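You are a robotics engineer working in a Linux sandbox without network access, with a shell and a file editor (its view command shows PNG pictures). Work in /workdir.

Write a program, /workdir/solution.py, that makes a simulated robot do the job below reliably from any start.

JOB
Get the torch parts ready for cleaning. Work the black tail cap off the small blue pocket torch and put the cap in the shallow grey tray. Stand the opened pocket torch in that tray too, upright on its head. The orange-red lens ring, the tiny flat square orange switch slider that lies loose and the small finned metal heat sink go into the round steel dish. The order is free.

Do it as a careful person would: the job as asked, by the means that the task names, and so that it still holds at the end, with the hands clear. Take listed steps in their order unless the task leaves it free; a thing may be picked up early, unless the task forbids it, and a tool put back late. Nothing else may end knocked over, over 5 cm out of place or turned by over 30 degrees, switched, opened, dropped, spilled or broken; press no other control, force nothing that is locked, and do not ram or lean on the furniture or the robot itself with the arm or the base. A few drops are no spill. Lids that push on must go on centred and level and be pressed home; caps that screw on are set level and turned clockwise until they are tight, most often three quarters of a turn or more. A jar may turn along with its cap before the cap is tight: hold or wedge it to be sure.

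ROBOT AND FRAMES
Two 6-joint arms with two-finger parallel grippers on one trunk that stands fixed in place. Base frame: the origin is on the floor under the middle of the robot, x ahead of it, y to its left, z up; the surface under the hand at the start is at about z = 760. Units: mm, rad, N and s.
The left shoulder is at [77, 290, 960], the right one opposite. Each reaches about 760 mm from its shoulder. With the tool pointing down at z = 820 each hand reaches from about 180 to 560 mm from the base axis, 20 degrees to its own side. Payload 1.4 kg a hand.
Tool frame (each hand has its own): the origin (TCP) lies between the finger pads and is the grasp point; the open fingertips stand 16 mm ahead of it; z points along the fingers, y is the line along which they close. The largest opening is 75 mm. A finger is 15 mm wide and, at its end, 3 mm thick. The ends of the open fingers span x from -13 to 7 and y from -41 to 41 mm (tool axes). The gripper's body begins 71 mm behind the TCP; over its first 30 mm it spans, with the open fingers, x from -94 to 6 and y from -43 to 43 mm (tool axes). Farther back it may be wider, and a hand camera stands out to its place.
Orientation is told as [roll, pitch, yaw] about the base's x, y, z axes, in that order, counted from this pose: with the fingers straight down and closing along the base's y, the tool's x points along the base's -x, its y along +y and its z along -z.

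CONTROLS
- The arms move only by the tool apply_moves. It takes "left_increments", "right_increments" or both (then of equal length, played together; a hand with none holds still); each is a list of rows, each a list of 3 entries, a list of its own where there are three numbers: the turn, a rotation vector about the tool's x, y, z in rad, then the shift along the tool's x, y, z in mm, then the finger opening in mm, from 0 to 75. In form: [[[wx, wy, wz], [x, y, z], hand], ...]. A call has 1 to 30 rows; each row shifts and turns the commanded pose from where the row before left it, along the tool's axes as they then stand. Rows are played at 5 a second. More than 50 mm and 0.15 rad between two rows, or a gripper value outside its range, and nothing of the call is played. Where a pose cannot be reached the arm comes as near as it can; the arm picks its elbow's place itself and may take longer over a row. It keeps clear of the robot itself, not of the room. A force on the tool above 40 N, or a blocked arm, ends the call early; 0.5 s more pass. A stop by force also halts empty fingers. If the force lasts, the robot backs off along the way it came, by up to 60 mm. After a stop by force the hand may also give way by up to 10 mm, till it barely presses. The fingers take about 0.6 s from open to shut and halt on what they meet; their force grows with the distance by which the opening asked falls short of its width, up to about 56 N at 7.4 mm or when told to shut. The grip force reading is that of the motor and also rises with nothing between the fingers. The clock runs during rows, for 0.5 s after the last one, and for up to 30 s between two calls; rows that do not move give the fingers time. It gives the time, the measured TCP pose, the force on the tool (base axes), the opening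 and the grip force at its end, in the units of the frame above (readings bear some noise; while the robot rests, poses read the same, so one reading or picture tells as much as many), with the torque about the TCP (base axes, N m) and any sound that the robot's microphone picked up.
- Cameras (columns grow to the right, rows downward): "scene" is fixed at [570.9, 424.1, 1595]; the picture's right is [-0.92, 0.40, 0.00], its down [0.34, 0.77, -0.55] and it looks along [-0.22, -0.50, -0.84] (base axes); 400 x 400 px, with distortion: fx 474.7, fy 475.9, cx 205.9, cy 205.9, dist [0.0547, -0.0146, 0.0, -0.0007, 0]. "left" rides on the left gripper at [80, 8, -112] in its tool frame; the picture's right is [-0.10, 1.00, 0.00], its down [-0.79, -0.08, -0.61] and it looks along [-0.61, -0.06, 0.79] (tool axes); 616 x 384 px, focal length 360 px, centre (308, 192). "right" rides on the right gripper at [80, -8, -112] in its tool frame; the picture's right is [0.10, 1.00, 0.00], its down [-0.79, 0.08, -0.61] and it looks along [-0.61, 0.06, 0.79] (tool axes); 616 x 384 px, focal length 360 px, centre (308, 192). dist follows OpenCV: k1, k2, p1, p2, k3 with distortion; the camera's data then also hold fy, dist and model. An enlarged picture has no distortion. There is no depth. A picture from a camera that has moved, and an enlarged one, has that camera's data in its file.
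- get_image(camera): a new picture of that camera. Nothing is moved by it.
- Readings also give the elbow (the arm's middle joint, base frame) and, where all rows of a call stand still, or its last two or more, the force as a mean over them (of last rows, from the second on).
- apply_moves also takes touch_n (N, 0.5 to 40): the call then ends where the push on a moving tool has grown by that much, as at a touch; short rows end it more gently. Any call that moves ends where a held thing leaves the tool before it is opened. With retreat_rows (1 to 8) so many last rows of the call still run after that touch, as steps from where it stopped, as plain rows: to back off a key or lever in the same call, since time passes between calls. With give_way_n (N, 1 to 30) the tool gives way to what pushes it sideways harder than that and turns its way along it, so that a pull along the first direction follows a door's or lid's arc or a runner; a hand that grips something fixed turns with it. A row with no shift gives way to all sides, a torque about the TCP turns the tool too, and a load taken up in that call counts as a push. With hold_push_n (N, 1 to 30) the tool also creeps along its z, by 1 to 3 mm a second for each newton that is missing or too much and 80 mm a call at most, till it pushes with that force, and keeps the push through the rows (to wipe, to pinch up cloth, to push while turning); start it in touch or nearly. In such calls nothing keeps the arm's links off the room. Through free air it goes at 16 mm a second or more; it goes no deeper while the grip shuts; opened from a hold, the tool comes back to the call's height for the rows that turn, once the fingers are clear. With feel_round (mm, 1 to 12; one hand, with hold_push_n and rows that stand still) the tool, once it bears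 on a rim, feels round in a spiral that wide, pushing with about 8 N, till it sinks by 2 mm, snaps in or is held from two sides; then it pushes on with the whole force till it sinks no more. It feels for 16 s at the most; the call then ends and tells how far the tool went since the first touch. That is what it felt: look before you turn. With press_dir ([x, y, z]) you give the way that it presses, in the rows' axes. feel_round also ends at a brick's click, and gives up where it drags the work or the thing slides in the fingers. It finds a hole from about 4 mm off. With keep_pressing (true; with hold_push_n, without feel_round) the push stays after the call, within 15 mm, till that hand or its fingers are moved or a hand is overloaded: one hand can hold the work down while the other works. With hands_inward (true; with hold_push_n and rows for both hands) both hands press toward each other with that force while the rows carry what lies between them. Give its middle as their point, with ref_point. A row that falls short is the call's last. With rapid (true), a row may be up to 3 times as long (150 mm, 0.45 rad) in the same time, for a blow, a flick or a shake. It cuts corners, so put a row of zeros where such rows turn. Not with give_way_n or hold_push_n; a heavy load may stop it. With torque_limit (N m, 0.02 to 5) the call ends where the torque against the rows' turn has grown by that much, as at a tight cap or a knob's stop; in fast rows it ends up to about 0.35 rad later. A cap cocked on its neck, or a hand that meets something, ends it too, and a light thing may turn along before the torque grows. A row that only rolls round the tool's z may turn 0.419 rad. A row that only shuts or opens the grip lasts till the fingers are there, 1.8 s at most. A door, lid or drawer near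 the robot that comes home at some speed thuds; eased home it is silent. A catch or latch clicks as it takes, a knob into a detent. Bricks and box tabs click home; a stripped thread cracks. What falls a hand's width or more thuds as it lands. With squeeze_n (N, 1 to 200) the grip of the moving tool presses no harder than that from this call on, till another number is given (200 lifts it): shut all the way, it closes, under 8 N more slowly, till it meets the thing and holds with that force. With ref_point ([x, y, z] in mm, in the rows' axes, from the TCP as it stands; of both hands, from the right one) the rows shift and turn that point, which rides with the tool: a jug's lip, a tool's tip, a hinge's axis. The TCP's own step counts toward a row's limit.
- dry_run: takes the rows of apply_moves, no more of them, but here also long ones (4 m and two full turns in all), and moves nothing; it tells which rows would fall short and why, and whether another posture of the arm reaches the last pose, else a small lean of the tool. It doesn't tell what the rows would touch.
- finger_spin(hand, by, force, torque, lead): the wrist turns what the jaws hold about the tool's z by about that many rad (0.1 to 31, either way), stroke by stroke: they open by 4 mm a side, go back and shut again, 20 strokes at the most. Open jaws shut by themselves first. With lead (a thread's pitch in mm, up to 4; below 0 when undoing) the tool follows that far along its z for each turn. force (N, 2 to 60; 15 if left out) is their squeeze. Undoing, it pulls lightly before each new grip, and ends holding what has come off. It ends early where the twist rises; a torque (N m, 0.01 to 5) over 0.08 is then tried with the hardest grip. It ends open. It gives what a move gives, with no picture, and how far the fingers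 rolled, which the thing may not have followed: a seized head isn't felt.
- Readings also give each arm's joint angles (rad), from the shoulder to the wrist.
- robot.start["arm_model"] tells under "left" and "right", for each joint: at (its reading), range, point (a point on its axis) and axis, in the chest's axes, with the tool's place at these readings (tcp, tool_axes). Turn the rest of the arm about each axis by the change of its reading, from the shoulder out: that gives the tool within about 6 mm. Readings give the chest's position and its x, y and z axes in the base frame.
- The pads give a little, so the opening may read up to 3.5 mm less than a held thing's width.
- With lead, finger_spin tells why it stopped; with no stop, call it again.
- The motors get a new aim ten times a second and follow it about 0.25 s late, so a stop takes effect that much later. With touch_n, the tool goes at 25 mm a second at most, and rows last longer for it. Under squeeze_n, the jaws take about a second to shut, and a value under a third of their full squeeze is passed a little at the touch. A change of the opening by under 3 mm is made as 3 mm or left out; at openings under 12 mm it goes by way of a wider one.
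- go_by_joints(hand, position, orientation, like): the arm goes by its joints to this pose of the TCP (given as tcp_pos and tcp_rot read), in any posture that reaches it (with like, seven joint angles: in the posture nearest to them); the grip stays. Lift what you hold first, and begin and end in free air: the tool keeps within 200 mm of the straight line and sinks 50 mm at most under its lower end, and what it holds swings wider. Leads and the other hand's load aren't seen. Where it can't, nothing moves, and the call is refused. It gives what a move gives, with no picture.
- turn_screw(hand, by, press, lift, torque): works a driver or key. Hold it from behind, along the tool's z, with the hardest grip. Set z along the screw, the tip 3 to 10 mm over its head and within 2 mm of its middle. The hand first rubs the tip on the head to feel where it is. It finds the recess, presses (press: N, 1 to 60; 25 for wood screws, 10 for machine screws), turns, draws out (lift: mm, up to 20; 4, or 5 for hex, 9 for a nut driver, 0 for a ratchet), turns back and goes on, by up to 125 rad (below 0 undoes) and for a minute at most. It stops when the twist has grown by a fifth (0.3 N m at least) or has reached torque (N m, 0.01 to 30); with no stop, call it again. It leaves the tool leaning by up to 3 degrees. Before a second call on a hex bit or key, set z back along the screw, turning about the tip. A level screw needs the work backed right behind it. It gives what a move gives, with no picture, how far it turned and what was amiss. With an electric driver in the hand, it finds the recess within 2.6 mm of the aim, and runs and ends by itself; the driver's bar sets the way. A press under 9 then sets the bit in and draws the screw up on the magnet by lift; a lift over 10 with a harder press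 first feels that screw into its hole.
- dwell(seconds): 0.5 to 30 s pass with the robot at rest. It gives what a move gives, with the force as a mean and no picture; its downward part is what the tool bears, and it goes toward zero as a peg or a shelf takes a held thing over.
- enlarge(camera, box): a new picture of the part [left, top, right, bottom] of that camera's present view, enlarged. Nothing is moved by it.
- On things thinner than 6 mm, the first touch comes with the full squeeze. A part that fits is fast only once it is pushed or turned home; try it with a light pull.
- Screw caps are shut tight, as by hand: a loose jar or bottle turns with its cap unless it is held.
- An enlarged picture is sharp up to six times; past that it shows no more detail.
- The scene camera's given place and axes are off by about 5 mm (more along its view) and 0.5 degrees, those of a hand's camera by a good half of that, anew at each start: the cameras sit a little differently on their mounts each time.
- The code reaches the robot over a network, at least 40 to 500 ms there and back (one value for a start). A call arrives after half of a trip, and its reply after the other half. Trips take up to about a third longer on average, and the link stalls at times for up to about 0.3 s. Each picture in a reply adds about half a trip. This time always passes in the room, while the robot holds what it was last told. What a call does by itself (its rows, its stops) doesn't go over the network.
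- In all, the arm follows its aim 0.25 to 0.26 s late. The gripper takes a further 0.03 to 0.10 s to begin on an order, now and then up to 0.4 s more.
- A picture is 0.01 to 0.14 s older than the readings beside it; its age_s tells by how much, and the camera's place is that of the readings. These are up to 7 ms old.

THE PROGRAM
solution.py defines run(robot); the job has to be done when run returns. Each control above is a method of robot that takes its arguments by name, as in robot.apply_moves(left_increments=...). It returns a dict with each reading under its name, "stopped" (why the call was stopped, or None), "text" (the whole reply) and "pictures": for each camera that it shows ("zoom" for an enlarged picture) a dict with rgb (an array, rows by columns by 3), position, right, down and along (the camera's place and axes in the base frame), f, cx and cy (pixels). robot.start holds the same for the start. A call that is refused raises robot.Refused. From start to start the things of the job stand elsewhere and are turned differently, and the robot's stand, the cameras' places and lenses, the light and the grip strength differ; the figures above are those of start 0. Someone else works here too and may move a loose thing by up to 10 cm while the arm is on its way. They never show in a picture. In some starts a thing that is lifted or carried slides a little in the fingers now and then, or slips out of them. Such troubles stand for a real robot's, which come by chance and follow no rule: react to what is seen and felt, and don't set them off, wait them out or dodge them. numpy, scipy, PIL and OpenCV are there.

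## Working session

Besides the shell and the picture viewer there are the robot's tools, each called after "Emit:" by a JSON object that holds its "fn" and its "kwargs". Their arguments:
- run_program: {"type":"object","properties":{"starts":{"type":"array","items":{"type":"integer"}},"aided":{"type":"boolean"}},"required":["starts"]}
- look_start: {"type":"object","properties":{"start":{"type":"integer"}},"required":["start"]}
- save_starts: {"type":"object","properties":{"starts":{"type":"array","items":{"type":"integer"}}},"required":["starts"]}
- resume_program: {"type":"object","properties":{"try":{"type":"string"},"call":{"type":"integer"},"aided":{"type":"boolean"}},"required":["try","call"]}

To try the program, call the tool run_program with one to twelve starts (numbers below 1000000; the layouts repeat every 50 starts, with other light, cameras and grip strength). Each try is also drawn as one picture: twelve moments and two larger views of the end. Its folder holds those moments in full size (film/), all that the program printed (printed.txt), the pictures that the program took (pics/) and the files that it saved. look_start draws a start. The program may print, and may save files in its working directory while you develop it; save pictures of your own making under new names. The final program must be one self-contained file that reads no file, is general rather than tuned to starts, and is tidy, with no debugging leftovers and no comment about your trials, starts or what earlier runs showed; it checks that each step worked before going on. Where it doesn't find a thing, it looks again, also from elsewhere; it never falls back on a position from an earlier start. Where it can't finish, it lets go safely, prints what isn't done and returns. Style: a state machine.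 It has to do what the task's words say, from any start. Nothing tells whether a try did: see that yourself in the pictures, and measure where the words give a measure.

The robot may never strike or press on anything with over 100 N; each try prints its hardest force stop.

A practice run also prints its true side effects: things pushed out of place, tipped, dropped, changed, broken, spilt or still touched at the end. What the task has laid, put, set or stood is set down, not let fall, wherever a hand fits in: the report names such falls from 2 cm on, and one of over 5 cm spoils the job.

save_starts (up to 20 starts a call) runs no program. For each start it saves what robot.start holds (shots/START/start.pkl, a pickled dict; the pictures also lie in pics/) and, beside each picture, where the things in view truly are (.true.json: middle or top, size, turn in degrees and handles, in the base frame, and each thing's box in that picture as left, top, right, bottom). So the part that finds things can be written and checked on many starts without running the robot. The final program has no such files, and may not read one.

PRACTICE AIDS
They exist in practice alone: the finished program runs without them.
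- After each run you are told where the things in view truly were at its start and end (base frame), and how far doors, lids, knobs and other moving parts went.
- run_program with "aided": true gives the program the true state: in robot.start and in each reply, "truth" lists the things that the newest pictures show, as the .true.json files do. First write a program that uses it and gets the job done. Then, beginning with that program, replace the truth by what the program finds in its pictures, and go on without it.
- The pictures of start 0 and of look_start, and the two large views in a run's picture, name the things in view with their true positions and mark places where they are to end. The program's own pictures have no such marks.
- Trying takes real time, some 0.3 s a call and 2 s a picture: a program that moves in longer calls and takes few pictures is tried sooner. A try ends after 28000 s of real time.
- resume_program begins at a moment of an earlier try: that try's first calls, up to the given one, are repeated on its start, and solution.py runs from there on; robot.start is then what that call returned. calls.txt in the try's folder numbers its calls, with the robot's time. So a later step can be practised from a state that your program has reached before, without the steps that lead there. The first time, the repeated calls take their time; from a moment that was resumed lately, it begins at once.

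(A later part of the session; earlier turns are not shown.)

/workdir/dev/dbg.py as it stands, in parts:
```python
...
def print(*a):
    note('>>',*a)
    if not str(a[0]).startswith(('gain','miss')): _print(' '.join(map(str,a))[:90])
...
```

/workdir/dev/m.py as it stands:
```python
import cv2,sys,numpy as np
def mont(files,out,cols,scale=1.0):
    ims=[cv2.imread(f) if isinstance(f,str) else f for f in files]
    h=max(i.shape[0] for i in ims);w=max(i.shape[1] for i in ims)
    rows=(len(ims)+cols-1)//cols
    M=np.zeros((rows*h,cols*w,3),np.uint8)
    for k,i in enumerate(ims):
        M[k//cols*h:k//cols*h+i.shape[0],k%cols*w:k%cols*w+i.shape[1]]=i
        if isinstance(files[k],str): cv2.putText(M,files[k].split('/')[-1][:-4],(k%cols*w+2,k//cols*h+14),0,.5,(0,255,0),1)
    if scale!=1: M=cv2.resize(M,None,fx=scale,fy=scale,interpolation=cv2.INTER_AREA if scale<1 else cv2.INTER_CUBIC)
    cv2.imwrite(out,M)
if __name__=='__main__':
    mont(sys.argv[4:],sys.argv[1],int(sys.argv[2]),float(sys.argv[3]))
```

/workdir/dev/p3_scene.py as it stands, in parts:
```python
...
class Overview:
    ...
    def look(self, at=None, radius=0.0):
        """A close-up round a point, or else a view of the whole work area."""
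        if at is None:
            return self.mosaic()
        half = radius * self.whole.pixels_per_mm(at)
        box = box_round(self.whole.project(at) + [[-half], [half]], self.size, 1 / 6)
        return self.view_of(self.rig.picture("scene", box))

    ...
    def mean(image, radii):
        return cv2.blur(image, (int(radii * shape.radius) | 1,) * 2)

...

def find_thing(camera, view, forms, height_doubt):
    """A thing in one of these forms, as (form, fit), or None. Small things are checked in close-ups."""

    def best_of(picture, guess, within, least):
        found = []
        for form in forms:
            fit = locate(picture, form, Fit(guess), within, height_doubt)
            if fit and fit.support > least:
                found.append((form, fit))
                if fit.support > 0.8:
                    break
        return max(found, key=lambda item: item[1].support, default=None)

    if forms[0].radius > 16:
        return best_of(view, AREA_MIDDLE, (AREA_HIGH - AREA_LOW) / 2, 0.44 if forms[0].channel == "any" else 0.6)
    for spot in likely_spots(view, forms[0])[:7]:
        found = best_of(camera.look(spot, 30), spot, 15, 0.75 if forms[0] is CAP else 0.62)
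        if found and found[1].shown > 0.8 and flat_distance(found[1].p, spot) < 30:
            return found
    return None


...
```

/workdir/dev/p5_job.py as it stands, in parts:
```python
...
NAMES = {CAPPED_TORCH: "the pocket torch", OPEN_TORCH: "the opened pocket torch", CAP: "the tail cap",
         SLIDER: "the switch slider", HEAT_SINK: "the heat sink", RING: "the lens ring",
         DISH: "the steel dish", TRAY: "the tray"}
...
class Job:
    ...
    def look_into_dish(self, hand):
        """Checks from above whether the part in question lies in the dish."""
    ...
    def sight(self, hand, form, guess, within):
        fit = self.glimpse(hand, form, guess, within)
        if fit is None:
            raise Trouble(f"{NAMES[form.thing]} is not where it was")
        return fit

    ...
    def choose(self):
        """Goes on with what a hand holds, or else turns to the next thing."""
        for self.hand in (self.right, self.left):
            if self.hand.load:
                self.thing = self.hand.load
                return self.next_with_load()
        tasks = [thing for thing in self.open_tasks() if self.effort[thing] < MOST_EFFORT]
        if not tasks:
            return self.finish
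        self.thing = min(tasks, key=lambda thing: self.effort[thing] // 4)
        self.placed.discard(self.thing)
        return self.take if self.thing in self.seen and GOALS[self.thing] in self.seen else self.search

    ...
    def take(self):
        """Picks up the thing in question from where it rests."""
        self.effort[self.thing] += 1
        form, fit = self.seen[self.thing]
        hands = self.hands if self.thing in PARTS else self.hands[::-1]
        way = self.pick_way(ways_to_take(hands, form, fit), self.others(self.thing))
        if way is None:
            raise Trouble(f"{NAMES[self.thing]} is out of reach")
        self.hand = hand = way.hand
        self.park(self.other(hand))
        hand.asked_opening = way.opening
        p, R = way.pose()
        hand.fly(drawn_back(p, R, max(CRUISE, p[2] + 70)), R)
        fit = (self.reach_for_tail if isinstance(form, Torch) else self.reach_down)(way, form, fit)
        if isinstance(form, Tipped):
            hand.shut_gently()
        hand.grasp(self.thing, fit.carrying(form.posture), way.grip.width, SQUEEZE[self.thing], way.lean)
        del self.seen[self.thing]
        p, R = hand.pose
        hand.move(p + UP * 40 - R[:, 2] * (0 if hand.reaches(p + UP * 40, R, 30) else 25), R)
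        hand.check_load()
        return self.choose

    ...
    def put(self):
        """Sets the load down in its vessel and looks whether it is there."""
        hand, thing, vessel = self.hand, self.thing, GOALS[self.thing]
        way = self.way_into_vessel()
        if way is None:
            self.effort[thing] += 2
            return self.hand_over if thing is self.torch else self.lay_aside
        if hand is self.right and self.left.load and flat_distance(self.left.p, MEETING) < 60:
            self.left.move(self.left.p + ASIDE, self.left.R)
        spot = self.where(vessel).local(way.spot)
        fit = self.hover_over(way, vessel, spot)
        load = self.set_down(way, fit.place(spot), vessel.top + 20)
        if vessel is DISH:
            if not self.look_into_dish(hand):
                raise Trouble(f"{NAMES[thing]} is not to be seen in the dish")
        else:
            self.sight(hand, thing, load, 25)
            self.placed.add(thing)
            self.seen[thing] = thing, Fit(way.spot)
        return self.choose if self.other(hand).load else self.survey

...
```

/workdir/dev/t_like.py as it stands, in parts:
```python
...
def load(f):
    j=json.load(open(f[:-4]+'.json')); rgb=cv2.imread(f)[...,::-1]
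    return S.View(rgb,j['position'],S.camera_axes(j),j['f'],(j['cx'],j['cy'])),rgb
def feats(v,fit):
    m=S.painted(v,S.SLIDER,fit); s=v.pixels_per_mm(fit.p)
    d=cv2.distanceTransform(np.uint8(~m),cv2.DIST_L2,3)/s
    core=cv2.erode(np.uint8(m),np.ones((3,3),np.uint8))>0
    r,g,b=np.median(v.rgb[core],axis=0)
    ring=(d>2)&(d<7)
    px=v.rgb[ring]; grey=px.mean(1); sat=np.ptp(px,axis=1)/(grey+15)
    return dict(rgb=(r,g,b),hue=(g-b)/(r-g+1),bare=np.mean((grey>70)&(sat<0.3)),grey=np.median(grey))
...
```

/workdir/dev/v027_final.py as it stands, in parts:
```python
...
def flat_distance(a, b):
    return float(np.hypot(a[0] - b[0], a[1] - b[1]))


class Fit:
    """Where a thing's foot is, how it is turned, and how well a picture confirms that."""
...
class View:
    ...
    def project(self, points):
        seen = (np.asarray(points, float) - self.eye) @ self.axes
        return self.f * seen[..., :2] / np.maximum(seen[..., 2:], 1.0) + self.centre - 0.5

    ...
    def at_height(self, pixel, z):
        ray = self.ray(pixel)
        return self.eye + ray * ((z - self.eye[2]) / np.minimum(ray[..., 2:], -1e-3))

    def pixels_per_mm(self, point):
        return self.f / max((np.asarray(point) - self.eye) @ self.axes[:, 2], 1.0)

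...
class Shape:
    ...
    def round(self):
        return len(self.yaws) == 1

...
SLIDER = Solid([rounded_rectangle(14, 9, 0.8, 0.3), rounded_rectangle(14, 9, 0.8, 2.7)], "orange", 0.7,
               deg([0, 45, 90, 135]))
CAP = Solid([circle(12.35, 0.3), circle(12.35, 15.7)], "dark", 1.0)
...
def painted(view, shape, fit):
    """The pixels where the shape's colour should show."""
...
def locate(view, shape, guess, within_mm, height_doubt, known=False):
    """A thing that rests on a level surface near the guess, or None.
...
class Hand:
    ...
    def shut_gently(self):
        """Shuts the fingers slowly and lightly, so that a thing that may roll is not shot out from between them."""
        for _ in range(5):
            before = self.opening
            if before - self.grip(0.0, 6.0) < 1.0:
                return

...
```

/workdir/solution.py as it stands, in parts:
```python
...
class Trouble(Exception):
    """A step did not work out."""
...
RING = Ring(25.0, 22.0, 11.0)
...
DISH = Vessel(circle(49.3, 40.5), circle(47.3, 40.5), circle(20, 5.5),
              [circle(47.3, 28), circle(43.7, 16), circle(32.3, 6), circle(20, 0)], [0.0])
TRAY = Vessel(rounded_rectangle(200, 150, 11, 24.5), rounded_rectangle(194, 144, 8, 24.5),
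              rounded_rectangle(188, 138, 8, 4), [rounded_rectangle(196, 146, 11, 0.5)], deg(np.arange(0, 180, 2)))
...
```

View /tmp/a.png

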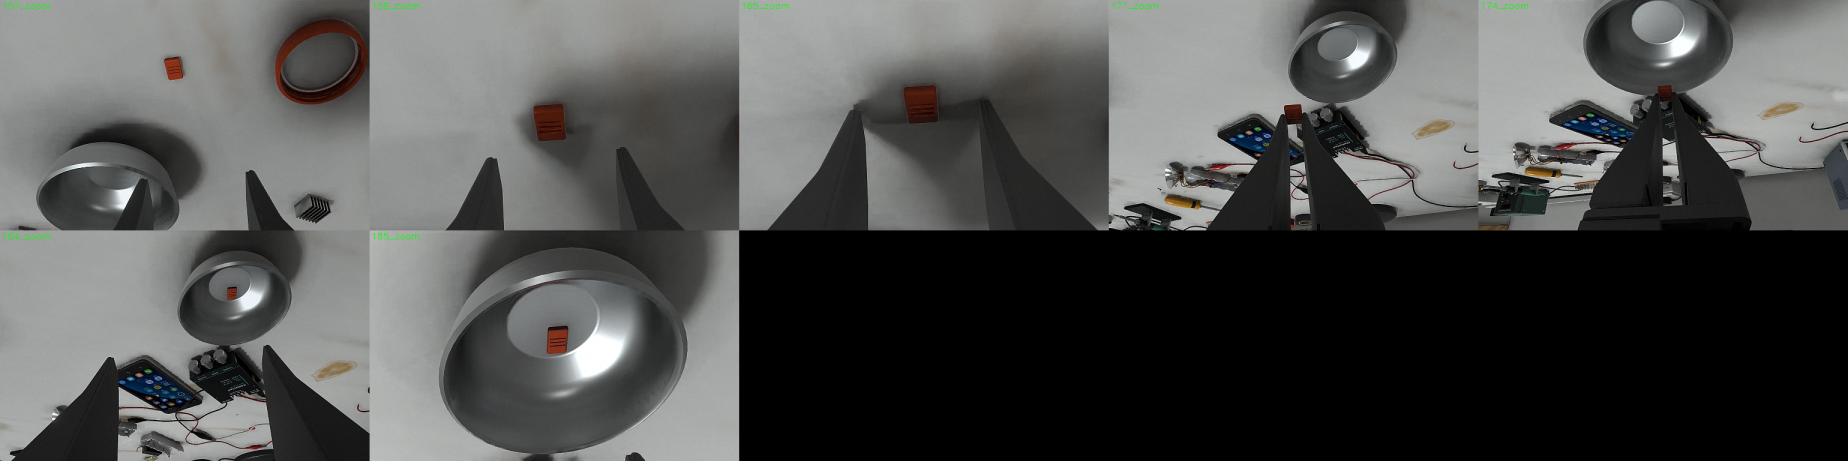

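```bash
cd /workdir/dev; python3 - <<'EOF'
import re
p=open('p3_scene.py').read()
p=p.replace('''def find_thing(camera, view, forms, height_doubt):
''','''def is_loose_slider(view, fit):
    """Whether the fit covers the slider's shade of orange on a bare ground: no red lead, icon or torch switch."""
    inside = painted(view, SLIDER, fit)
    distance = cv2.distanceTransform(np.uint8(~inside), cv2.DIST_L2, 3) / view.pixels_per_mm(fit.p)
    r, g, b = np.median(view.rgb[inside], axis=0)
    ground = view.rgb[(distance > 2) & (distance < 7) & view.usable]
    bare = (ground.mean(axis=1) > 65) & (np.ptp(ground, axis=1) < 0.3 * (ground.mean(axis=1) + 15))
    return 0.04 < (g - b) / (r - g + 1) < 0.45 and bare.sum() > 0.6 * len(bare)


def find_thing(camera, view, forms, height_doubt):
''')
old='''        found = best_of(camera.look(spot, 30), spot, 15, 0.75 if forms[0] is CAP else 0.62)
        if found and found[1].shown > 0.8 and flat_distance(found[1].p, spot) < 30:
            return found
'''
new='''        close_up = camera.look(spot, 30)
        found = best_of(close_up, spot, 15, 0.75 if forms[0] is CAP else 0.62)
        if found and found[1].shown > 0.8 and flat_distance(found[1].p, spot) < 30:
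            if forms[0] is not SLIDER or is_loose_slider(close_up, found[1]):
                return found
'''
assert old in p
p=p.replace(old,new)
open('p3_scene.py','w').write(p)
j=open('p5_job.py').read()
old='''        self.placed.discard(self.thing)
        return self.take if'''
assert old in j
j=j.replace(old,'''        return self.take if''')
old='''        if isinstance(form, Tipped):
            hand.shut_gently()
'''
assert old in j
j=j.replace(old,'''        self.placed.discard(self.thing)
'''+old)
open('p5_job.py','w').write(j)
EOF
cat final.sh; sh final.sh
cat > t_like3.py <<'EOF'
import sys,glob,json,pickle; sys.path.insert(0,'/workdir')
import numpy as np, cv2, solution as S, m
from t_like import load, feats
from multiprocessing import Pool
def do(run):
    out=[]
    for f in sorted(glob.glob(run+'/pics/*_zoom.json')):
        j=json.load(open(f))
        if not 1020<j['position'][2]<1250 or j['f']<1000: continue
        f=f[:-5]+'.png'; v,rgb=load(f)
        n,lab,st,mid=cv2.connectedComponentsWithStats(np.uint8(v.colours['orange']))
        done=[]
        for i in range(1,n):
            if not 150<st[i,4]<6000: continue
            spot=v.at_height(mid[i],761.5)-S.UP*1.5
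            fit=S.locate(v,S.SLIDER,S.Fit(spot),15,6.0)
            if fit is None or fit.support<0.55 or any(np.linalg.norm(fit.p-d)<10 for d in done): continue
            done.append(fit.p)
            c=np.clip(np.int32(v.project(fit.p)),0,[615,383])
            crop=np.pad(rgb,((60,60),(60,60),(0,0)))[c[1]:c[1]+120,c[0]:c[0]+120]
            out.append(dict(f=f,support=fit.support,p=fit.p,crop=crop,ok=S.is_loose_slider(v,fit),**feats(v,fit)))
    return out
if __name__=='__main__':
    runs=[r for k in ('018','020','021','022','023','024','026','027') for r in sorted(glob.glob('/workdir/runs/%s_*'%k))]
    res=sum(Pool(2).map(do,runs,1),[])
    ims=[]
    for r in sorted(res,key=lambda r:(not r['ok'],-r['support']))[:84]:
        im=np.ascontiguousarray(r['crop'][...,::-1])
        cv2.putText(im,'%s %.2f'%(r['f'].split('/')[3][1:].replace('_start','/'),r['support']),(1,12),0,.42,(0,255,0),1)
        cv2.putText(im,'%s h%.2f b%.2f'%('OK' if r['ok'] else 'no',r['hue'],r['bare']),(1,116),0,.4,(255,255,0),1)
        ims.append(im)
    m.mont(ims,'/tmp/a.png',12); print(len(res))
    old=pickle.load(open('/tmp/like.pkl','rb'))
    for r in old:
        if r['support']>0.62:
            v,_=load(r['f']); fit=S.locate(v,S.SLIDER,S.Fit(r['p']),15,0.3)
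            if fit and not S.is_loose_slider(v,fit): print('rejected',r['f'][14:],round(r['support'],2),round(r['hue'],2),round(r['bare'],2))
EOF
python3 t_like3.py
```

```text
cd /workdir/dev; python3 - <<'PY'
import glob
parts=[open(f).read().strip('\n') for f in sorted(glob.glob('p[0-5]_*.py'))]
open('../solution.py','w').write('\n\n\n'.join(parts)+'\n')
PY
python3 -m py_compile ../solution.py
200
rejected 026_start50/pics/042_zoom.png 0.7 0.37 0.1
rejected 026_start55/pics/235_zoom.png 0.63 -0.1 0.66
rejected 026_start55/pics/283_zoom.png 0.63 -0.1 0.66
rejected 027_start31/pics/240_zoom.png 0.62 0.2 0.48
rejected 027_start34/pics/252_zoom.png 0.67 0.33 0.12
```

View /tmp/a.png

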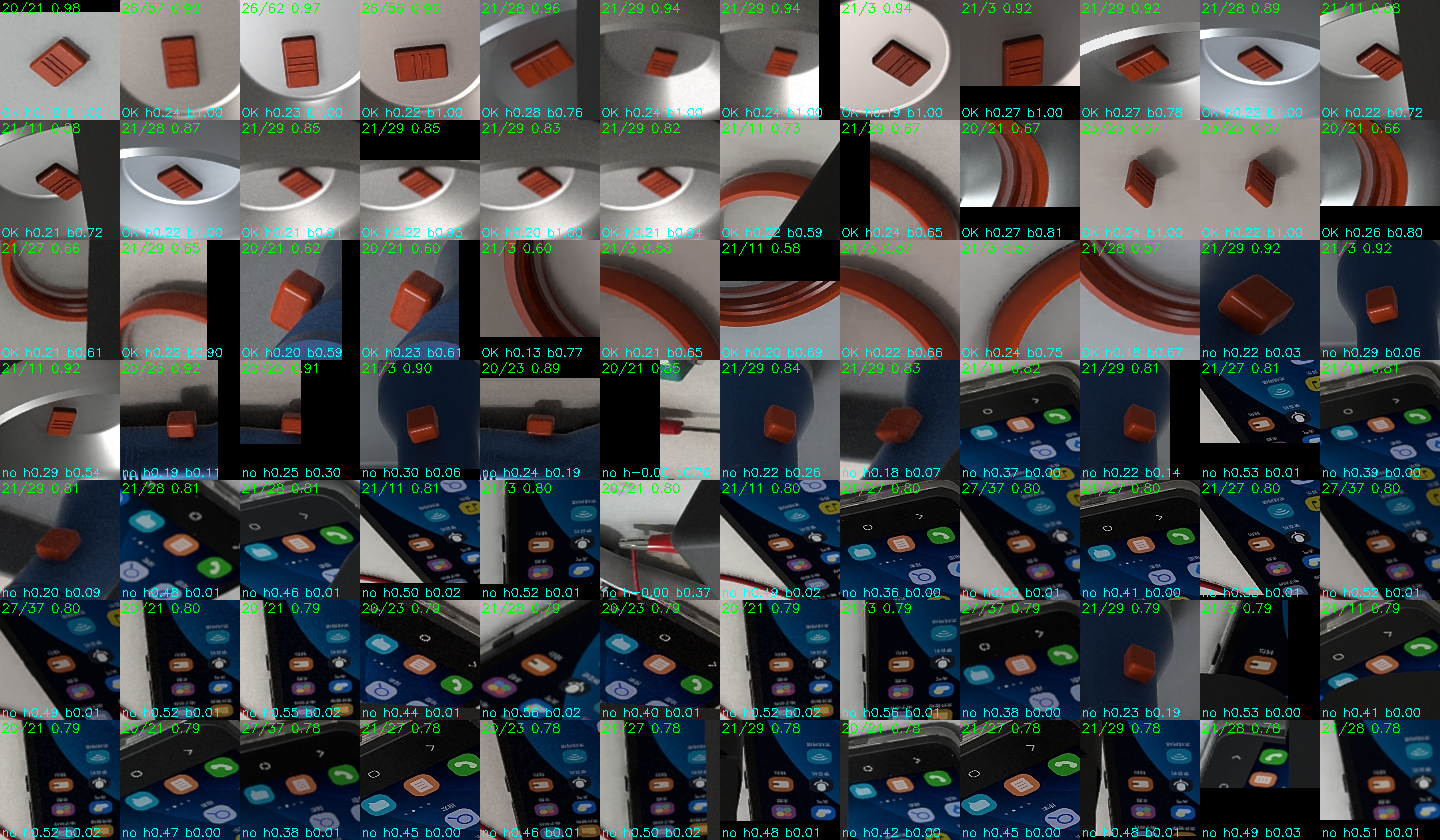

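```bash
cd /workdir/runs; python3 ../dev/m.py /tmp/a.png 4 0.8 026_start50/pics/042_zoom.png 027_start34/pics/252_zoom.png 027_start31/pics/240_zoom.png 026_start50/pics/000_scene.png; cat 026_start50/pics/042_zoom.json; ls 026_start50/pics | grep -v zoom | grep png | tr '\n' ' '
```

```text
{"position": [747.4, 584.6, 1338.2], "right": [-0.8541, 0.5201, 0.0], "down": [0.2935, 0.482, -0.8255], "along": [-0.4293, -0.7051, -0.5644], "f": 3142.2, "cx": 399.4, "cy": -264.9, "age_s": 0.08}000_left.png 000_right.png 000_scene.png 006_scene.png 034_scene.png 076_scene.png 202_scene.png 240_scene.png 279_scene.png 322_scene.png 
```

View /tmp/a.png

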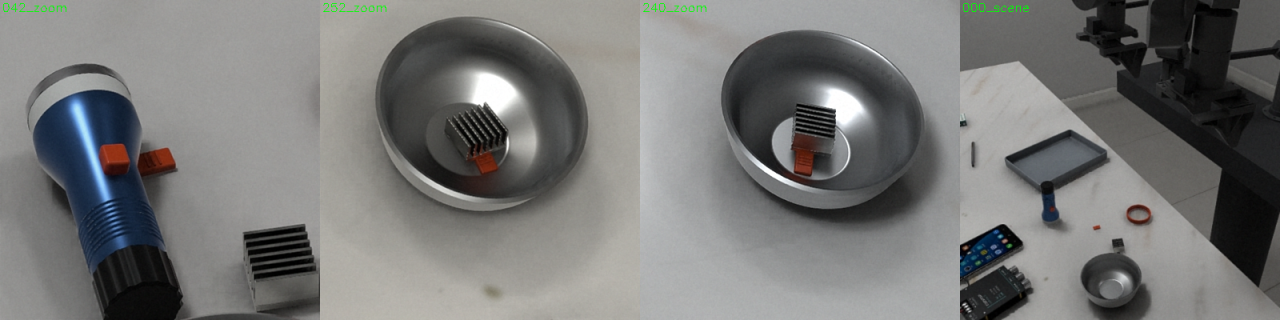

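```bash
cd /workdir/dev; python3 - <<'EOF'
p=open('p3_scene.py').read()
a=p.index('def is_loose_slider'); b=p.index('def find_thing')
p=p[:a]+'''def is_loose_slider(view, fit):
    """Whether the fit covers the slider's shade of orange, alone on a bare ground: no red lead, icon or switch."""
    inside = painted(view, SLIDER, fit)
    distance = cv2.distanceTransform(np.uint8(~inside), cv2.DIST_L2, 3) / view.pixels_per_mm(fit.p)
    ground = (distance > 2) & (distance < 7) & view.usable
    bare = (view.grey > 65) & (np.ptp(view.rgb, axis=2) < 0.3 * (view.grey + 15))
    r, g, b = np.median(view.rgb[inside], axis=0)
    return (0.04 < (g - b) / (r - g + 1) < 0.45 and np.sum(bare & ground) > 0.6 * ground.sum()
            and np.sum(view.colours["orange"] & ground) < 0.12 * ground.sum())


'''+p[b:]
open('p3_scene.py','w').write(p)
j=open('p5_job.py').read()
old='''        if vessel is DISH:
            if not self.look_into_dish(hand):
                raise Trouble(f"{NAMES[thing]} is not to be seen in the dish")
        else:
            self.sight(hand, thing, load, 25)
            self.placed.add(thing)
            self.seen[thing] = thing, Fit(way.spot)
'''
new='''        masked_by_ring = thing is SLIDER and RING in self.placed
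        if vessel is TRAY:
            self.sight(hand, thing, load, 25)
            self.seen[thing] = thing, Fit(way.spot)
        elif not self.look_into_dish(hand) and not masked_by_ring:
            raise Trouble(f"{NAMES[thing]} is not to be seen in the dish")
        self.placed.add(thing)
'''
assert old in j
j=j.replace(old,new)
open('p5_job.py','w').write(j)
EOF
sh final.sh; python3 t_like3.py; awk 'length>120' ../solution.py
```

```text
200
rejected 026_start50/pics/042_zoom.png 0.7 0.37 0.1
rejected 026_start55/pics/235_zoom.png 0.63 -0.1 0.66
rejected 026_start55/pics/283_zoom.png 0.63 -0.1 0.66
rejected 027_start31/pics/240_zoom.png 0.62 0.2 0.48
rejected 027_start34/pics/252_zoom.png 0.67 0.33 0.12
```

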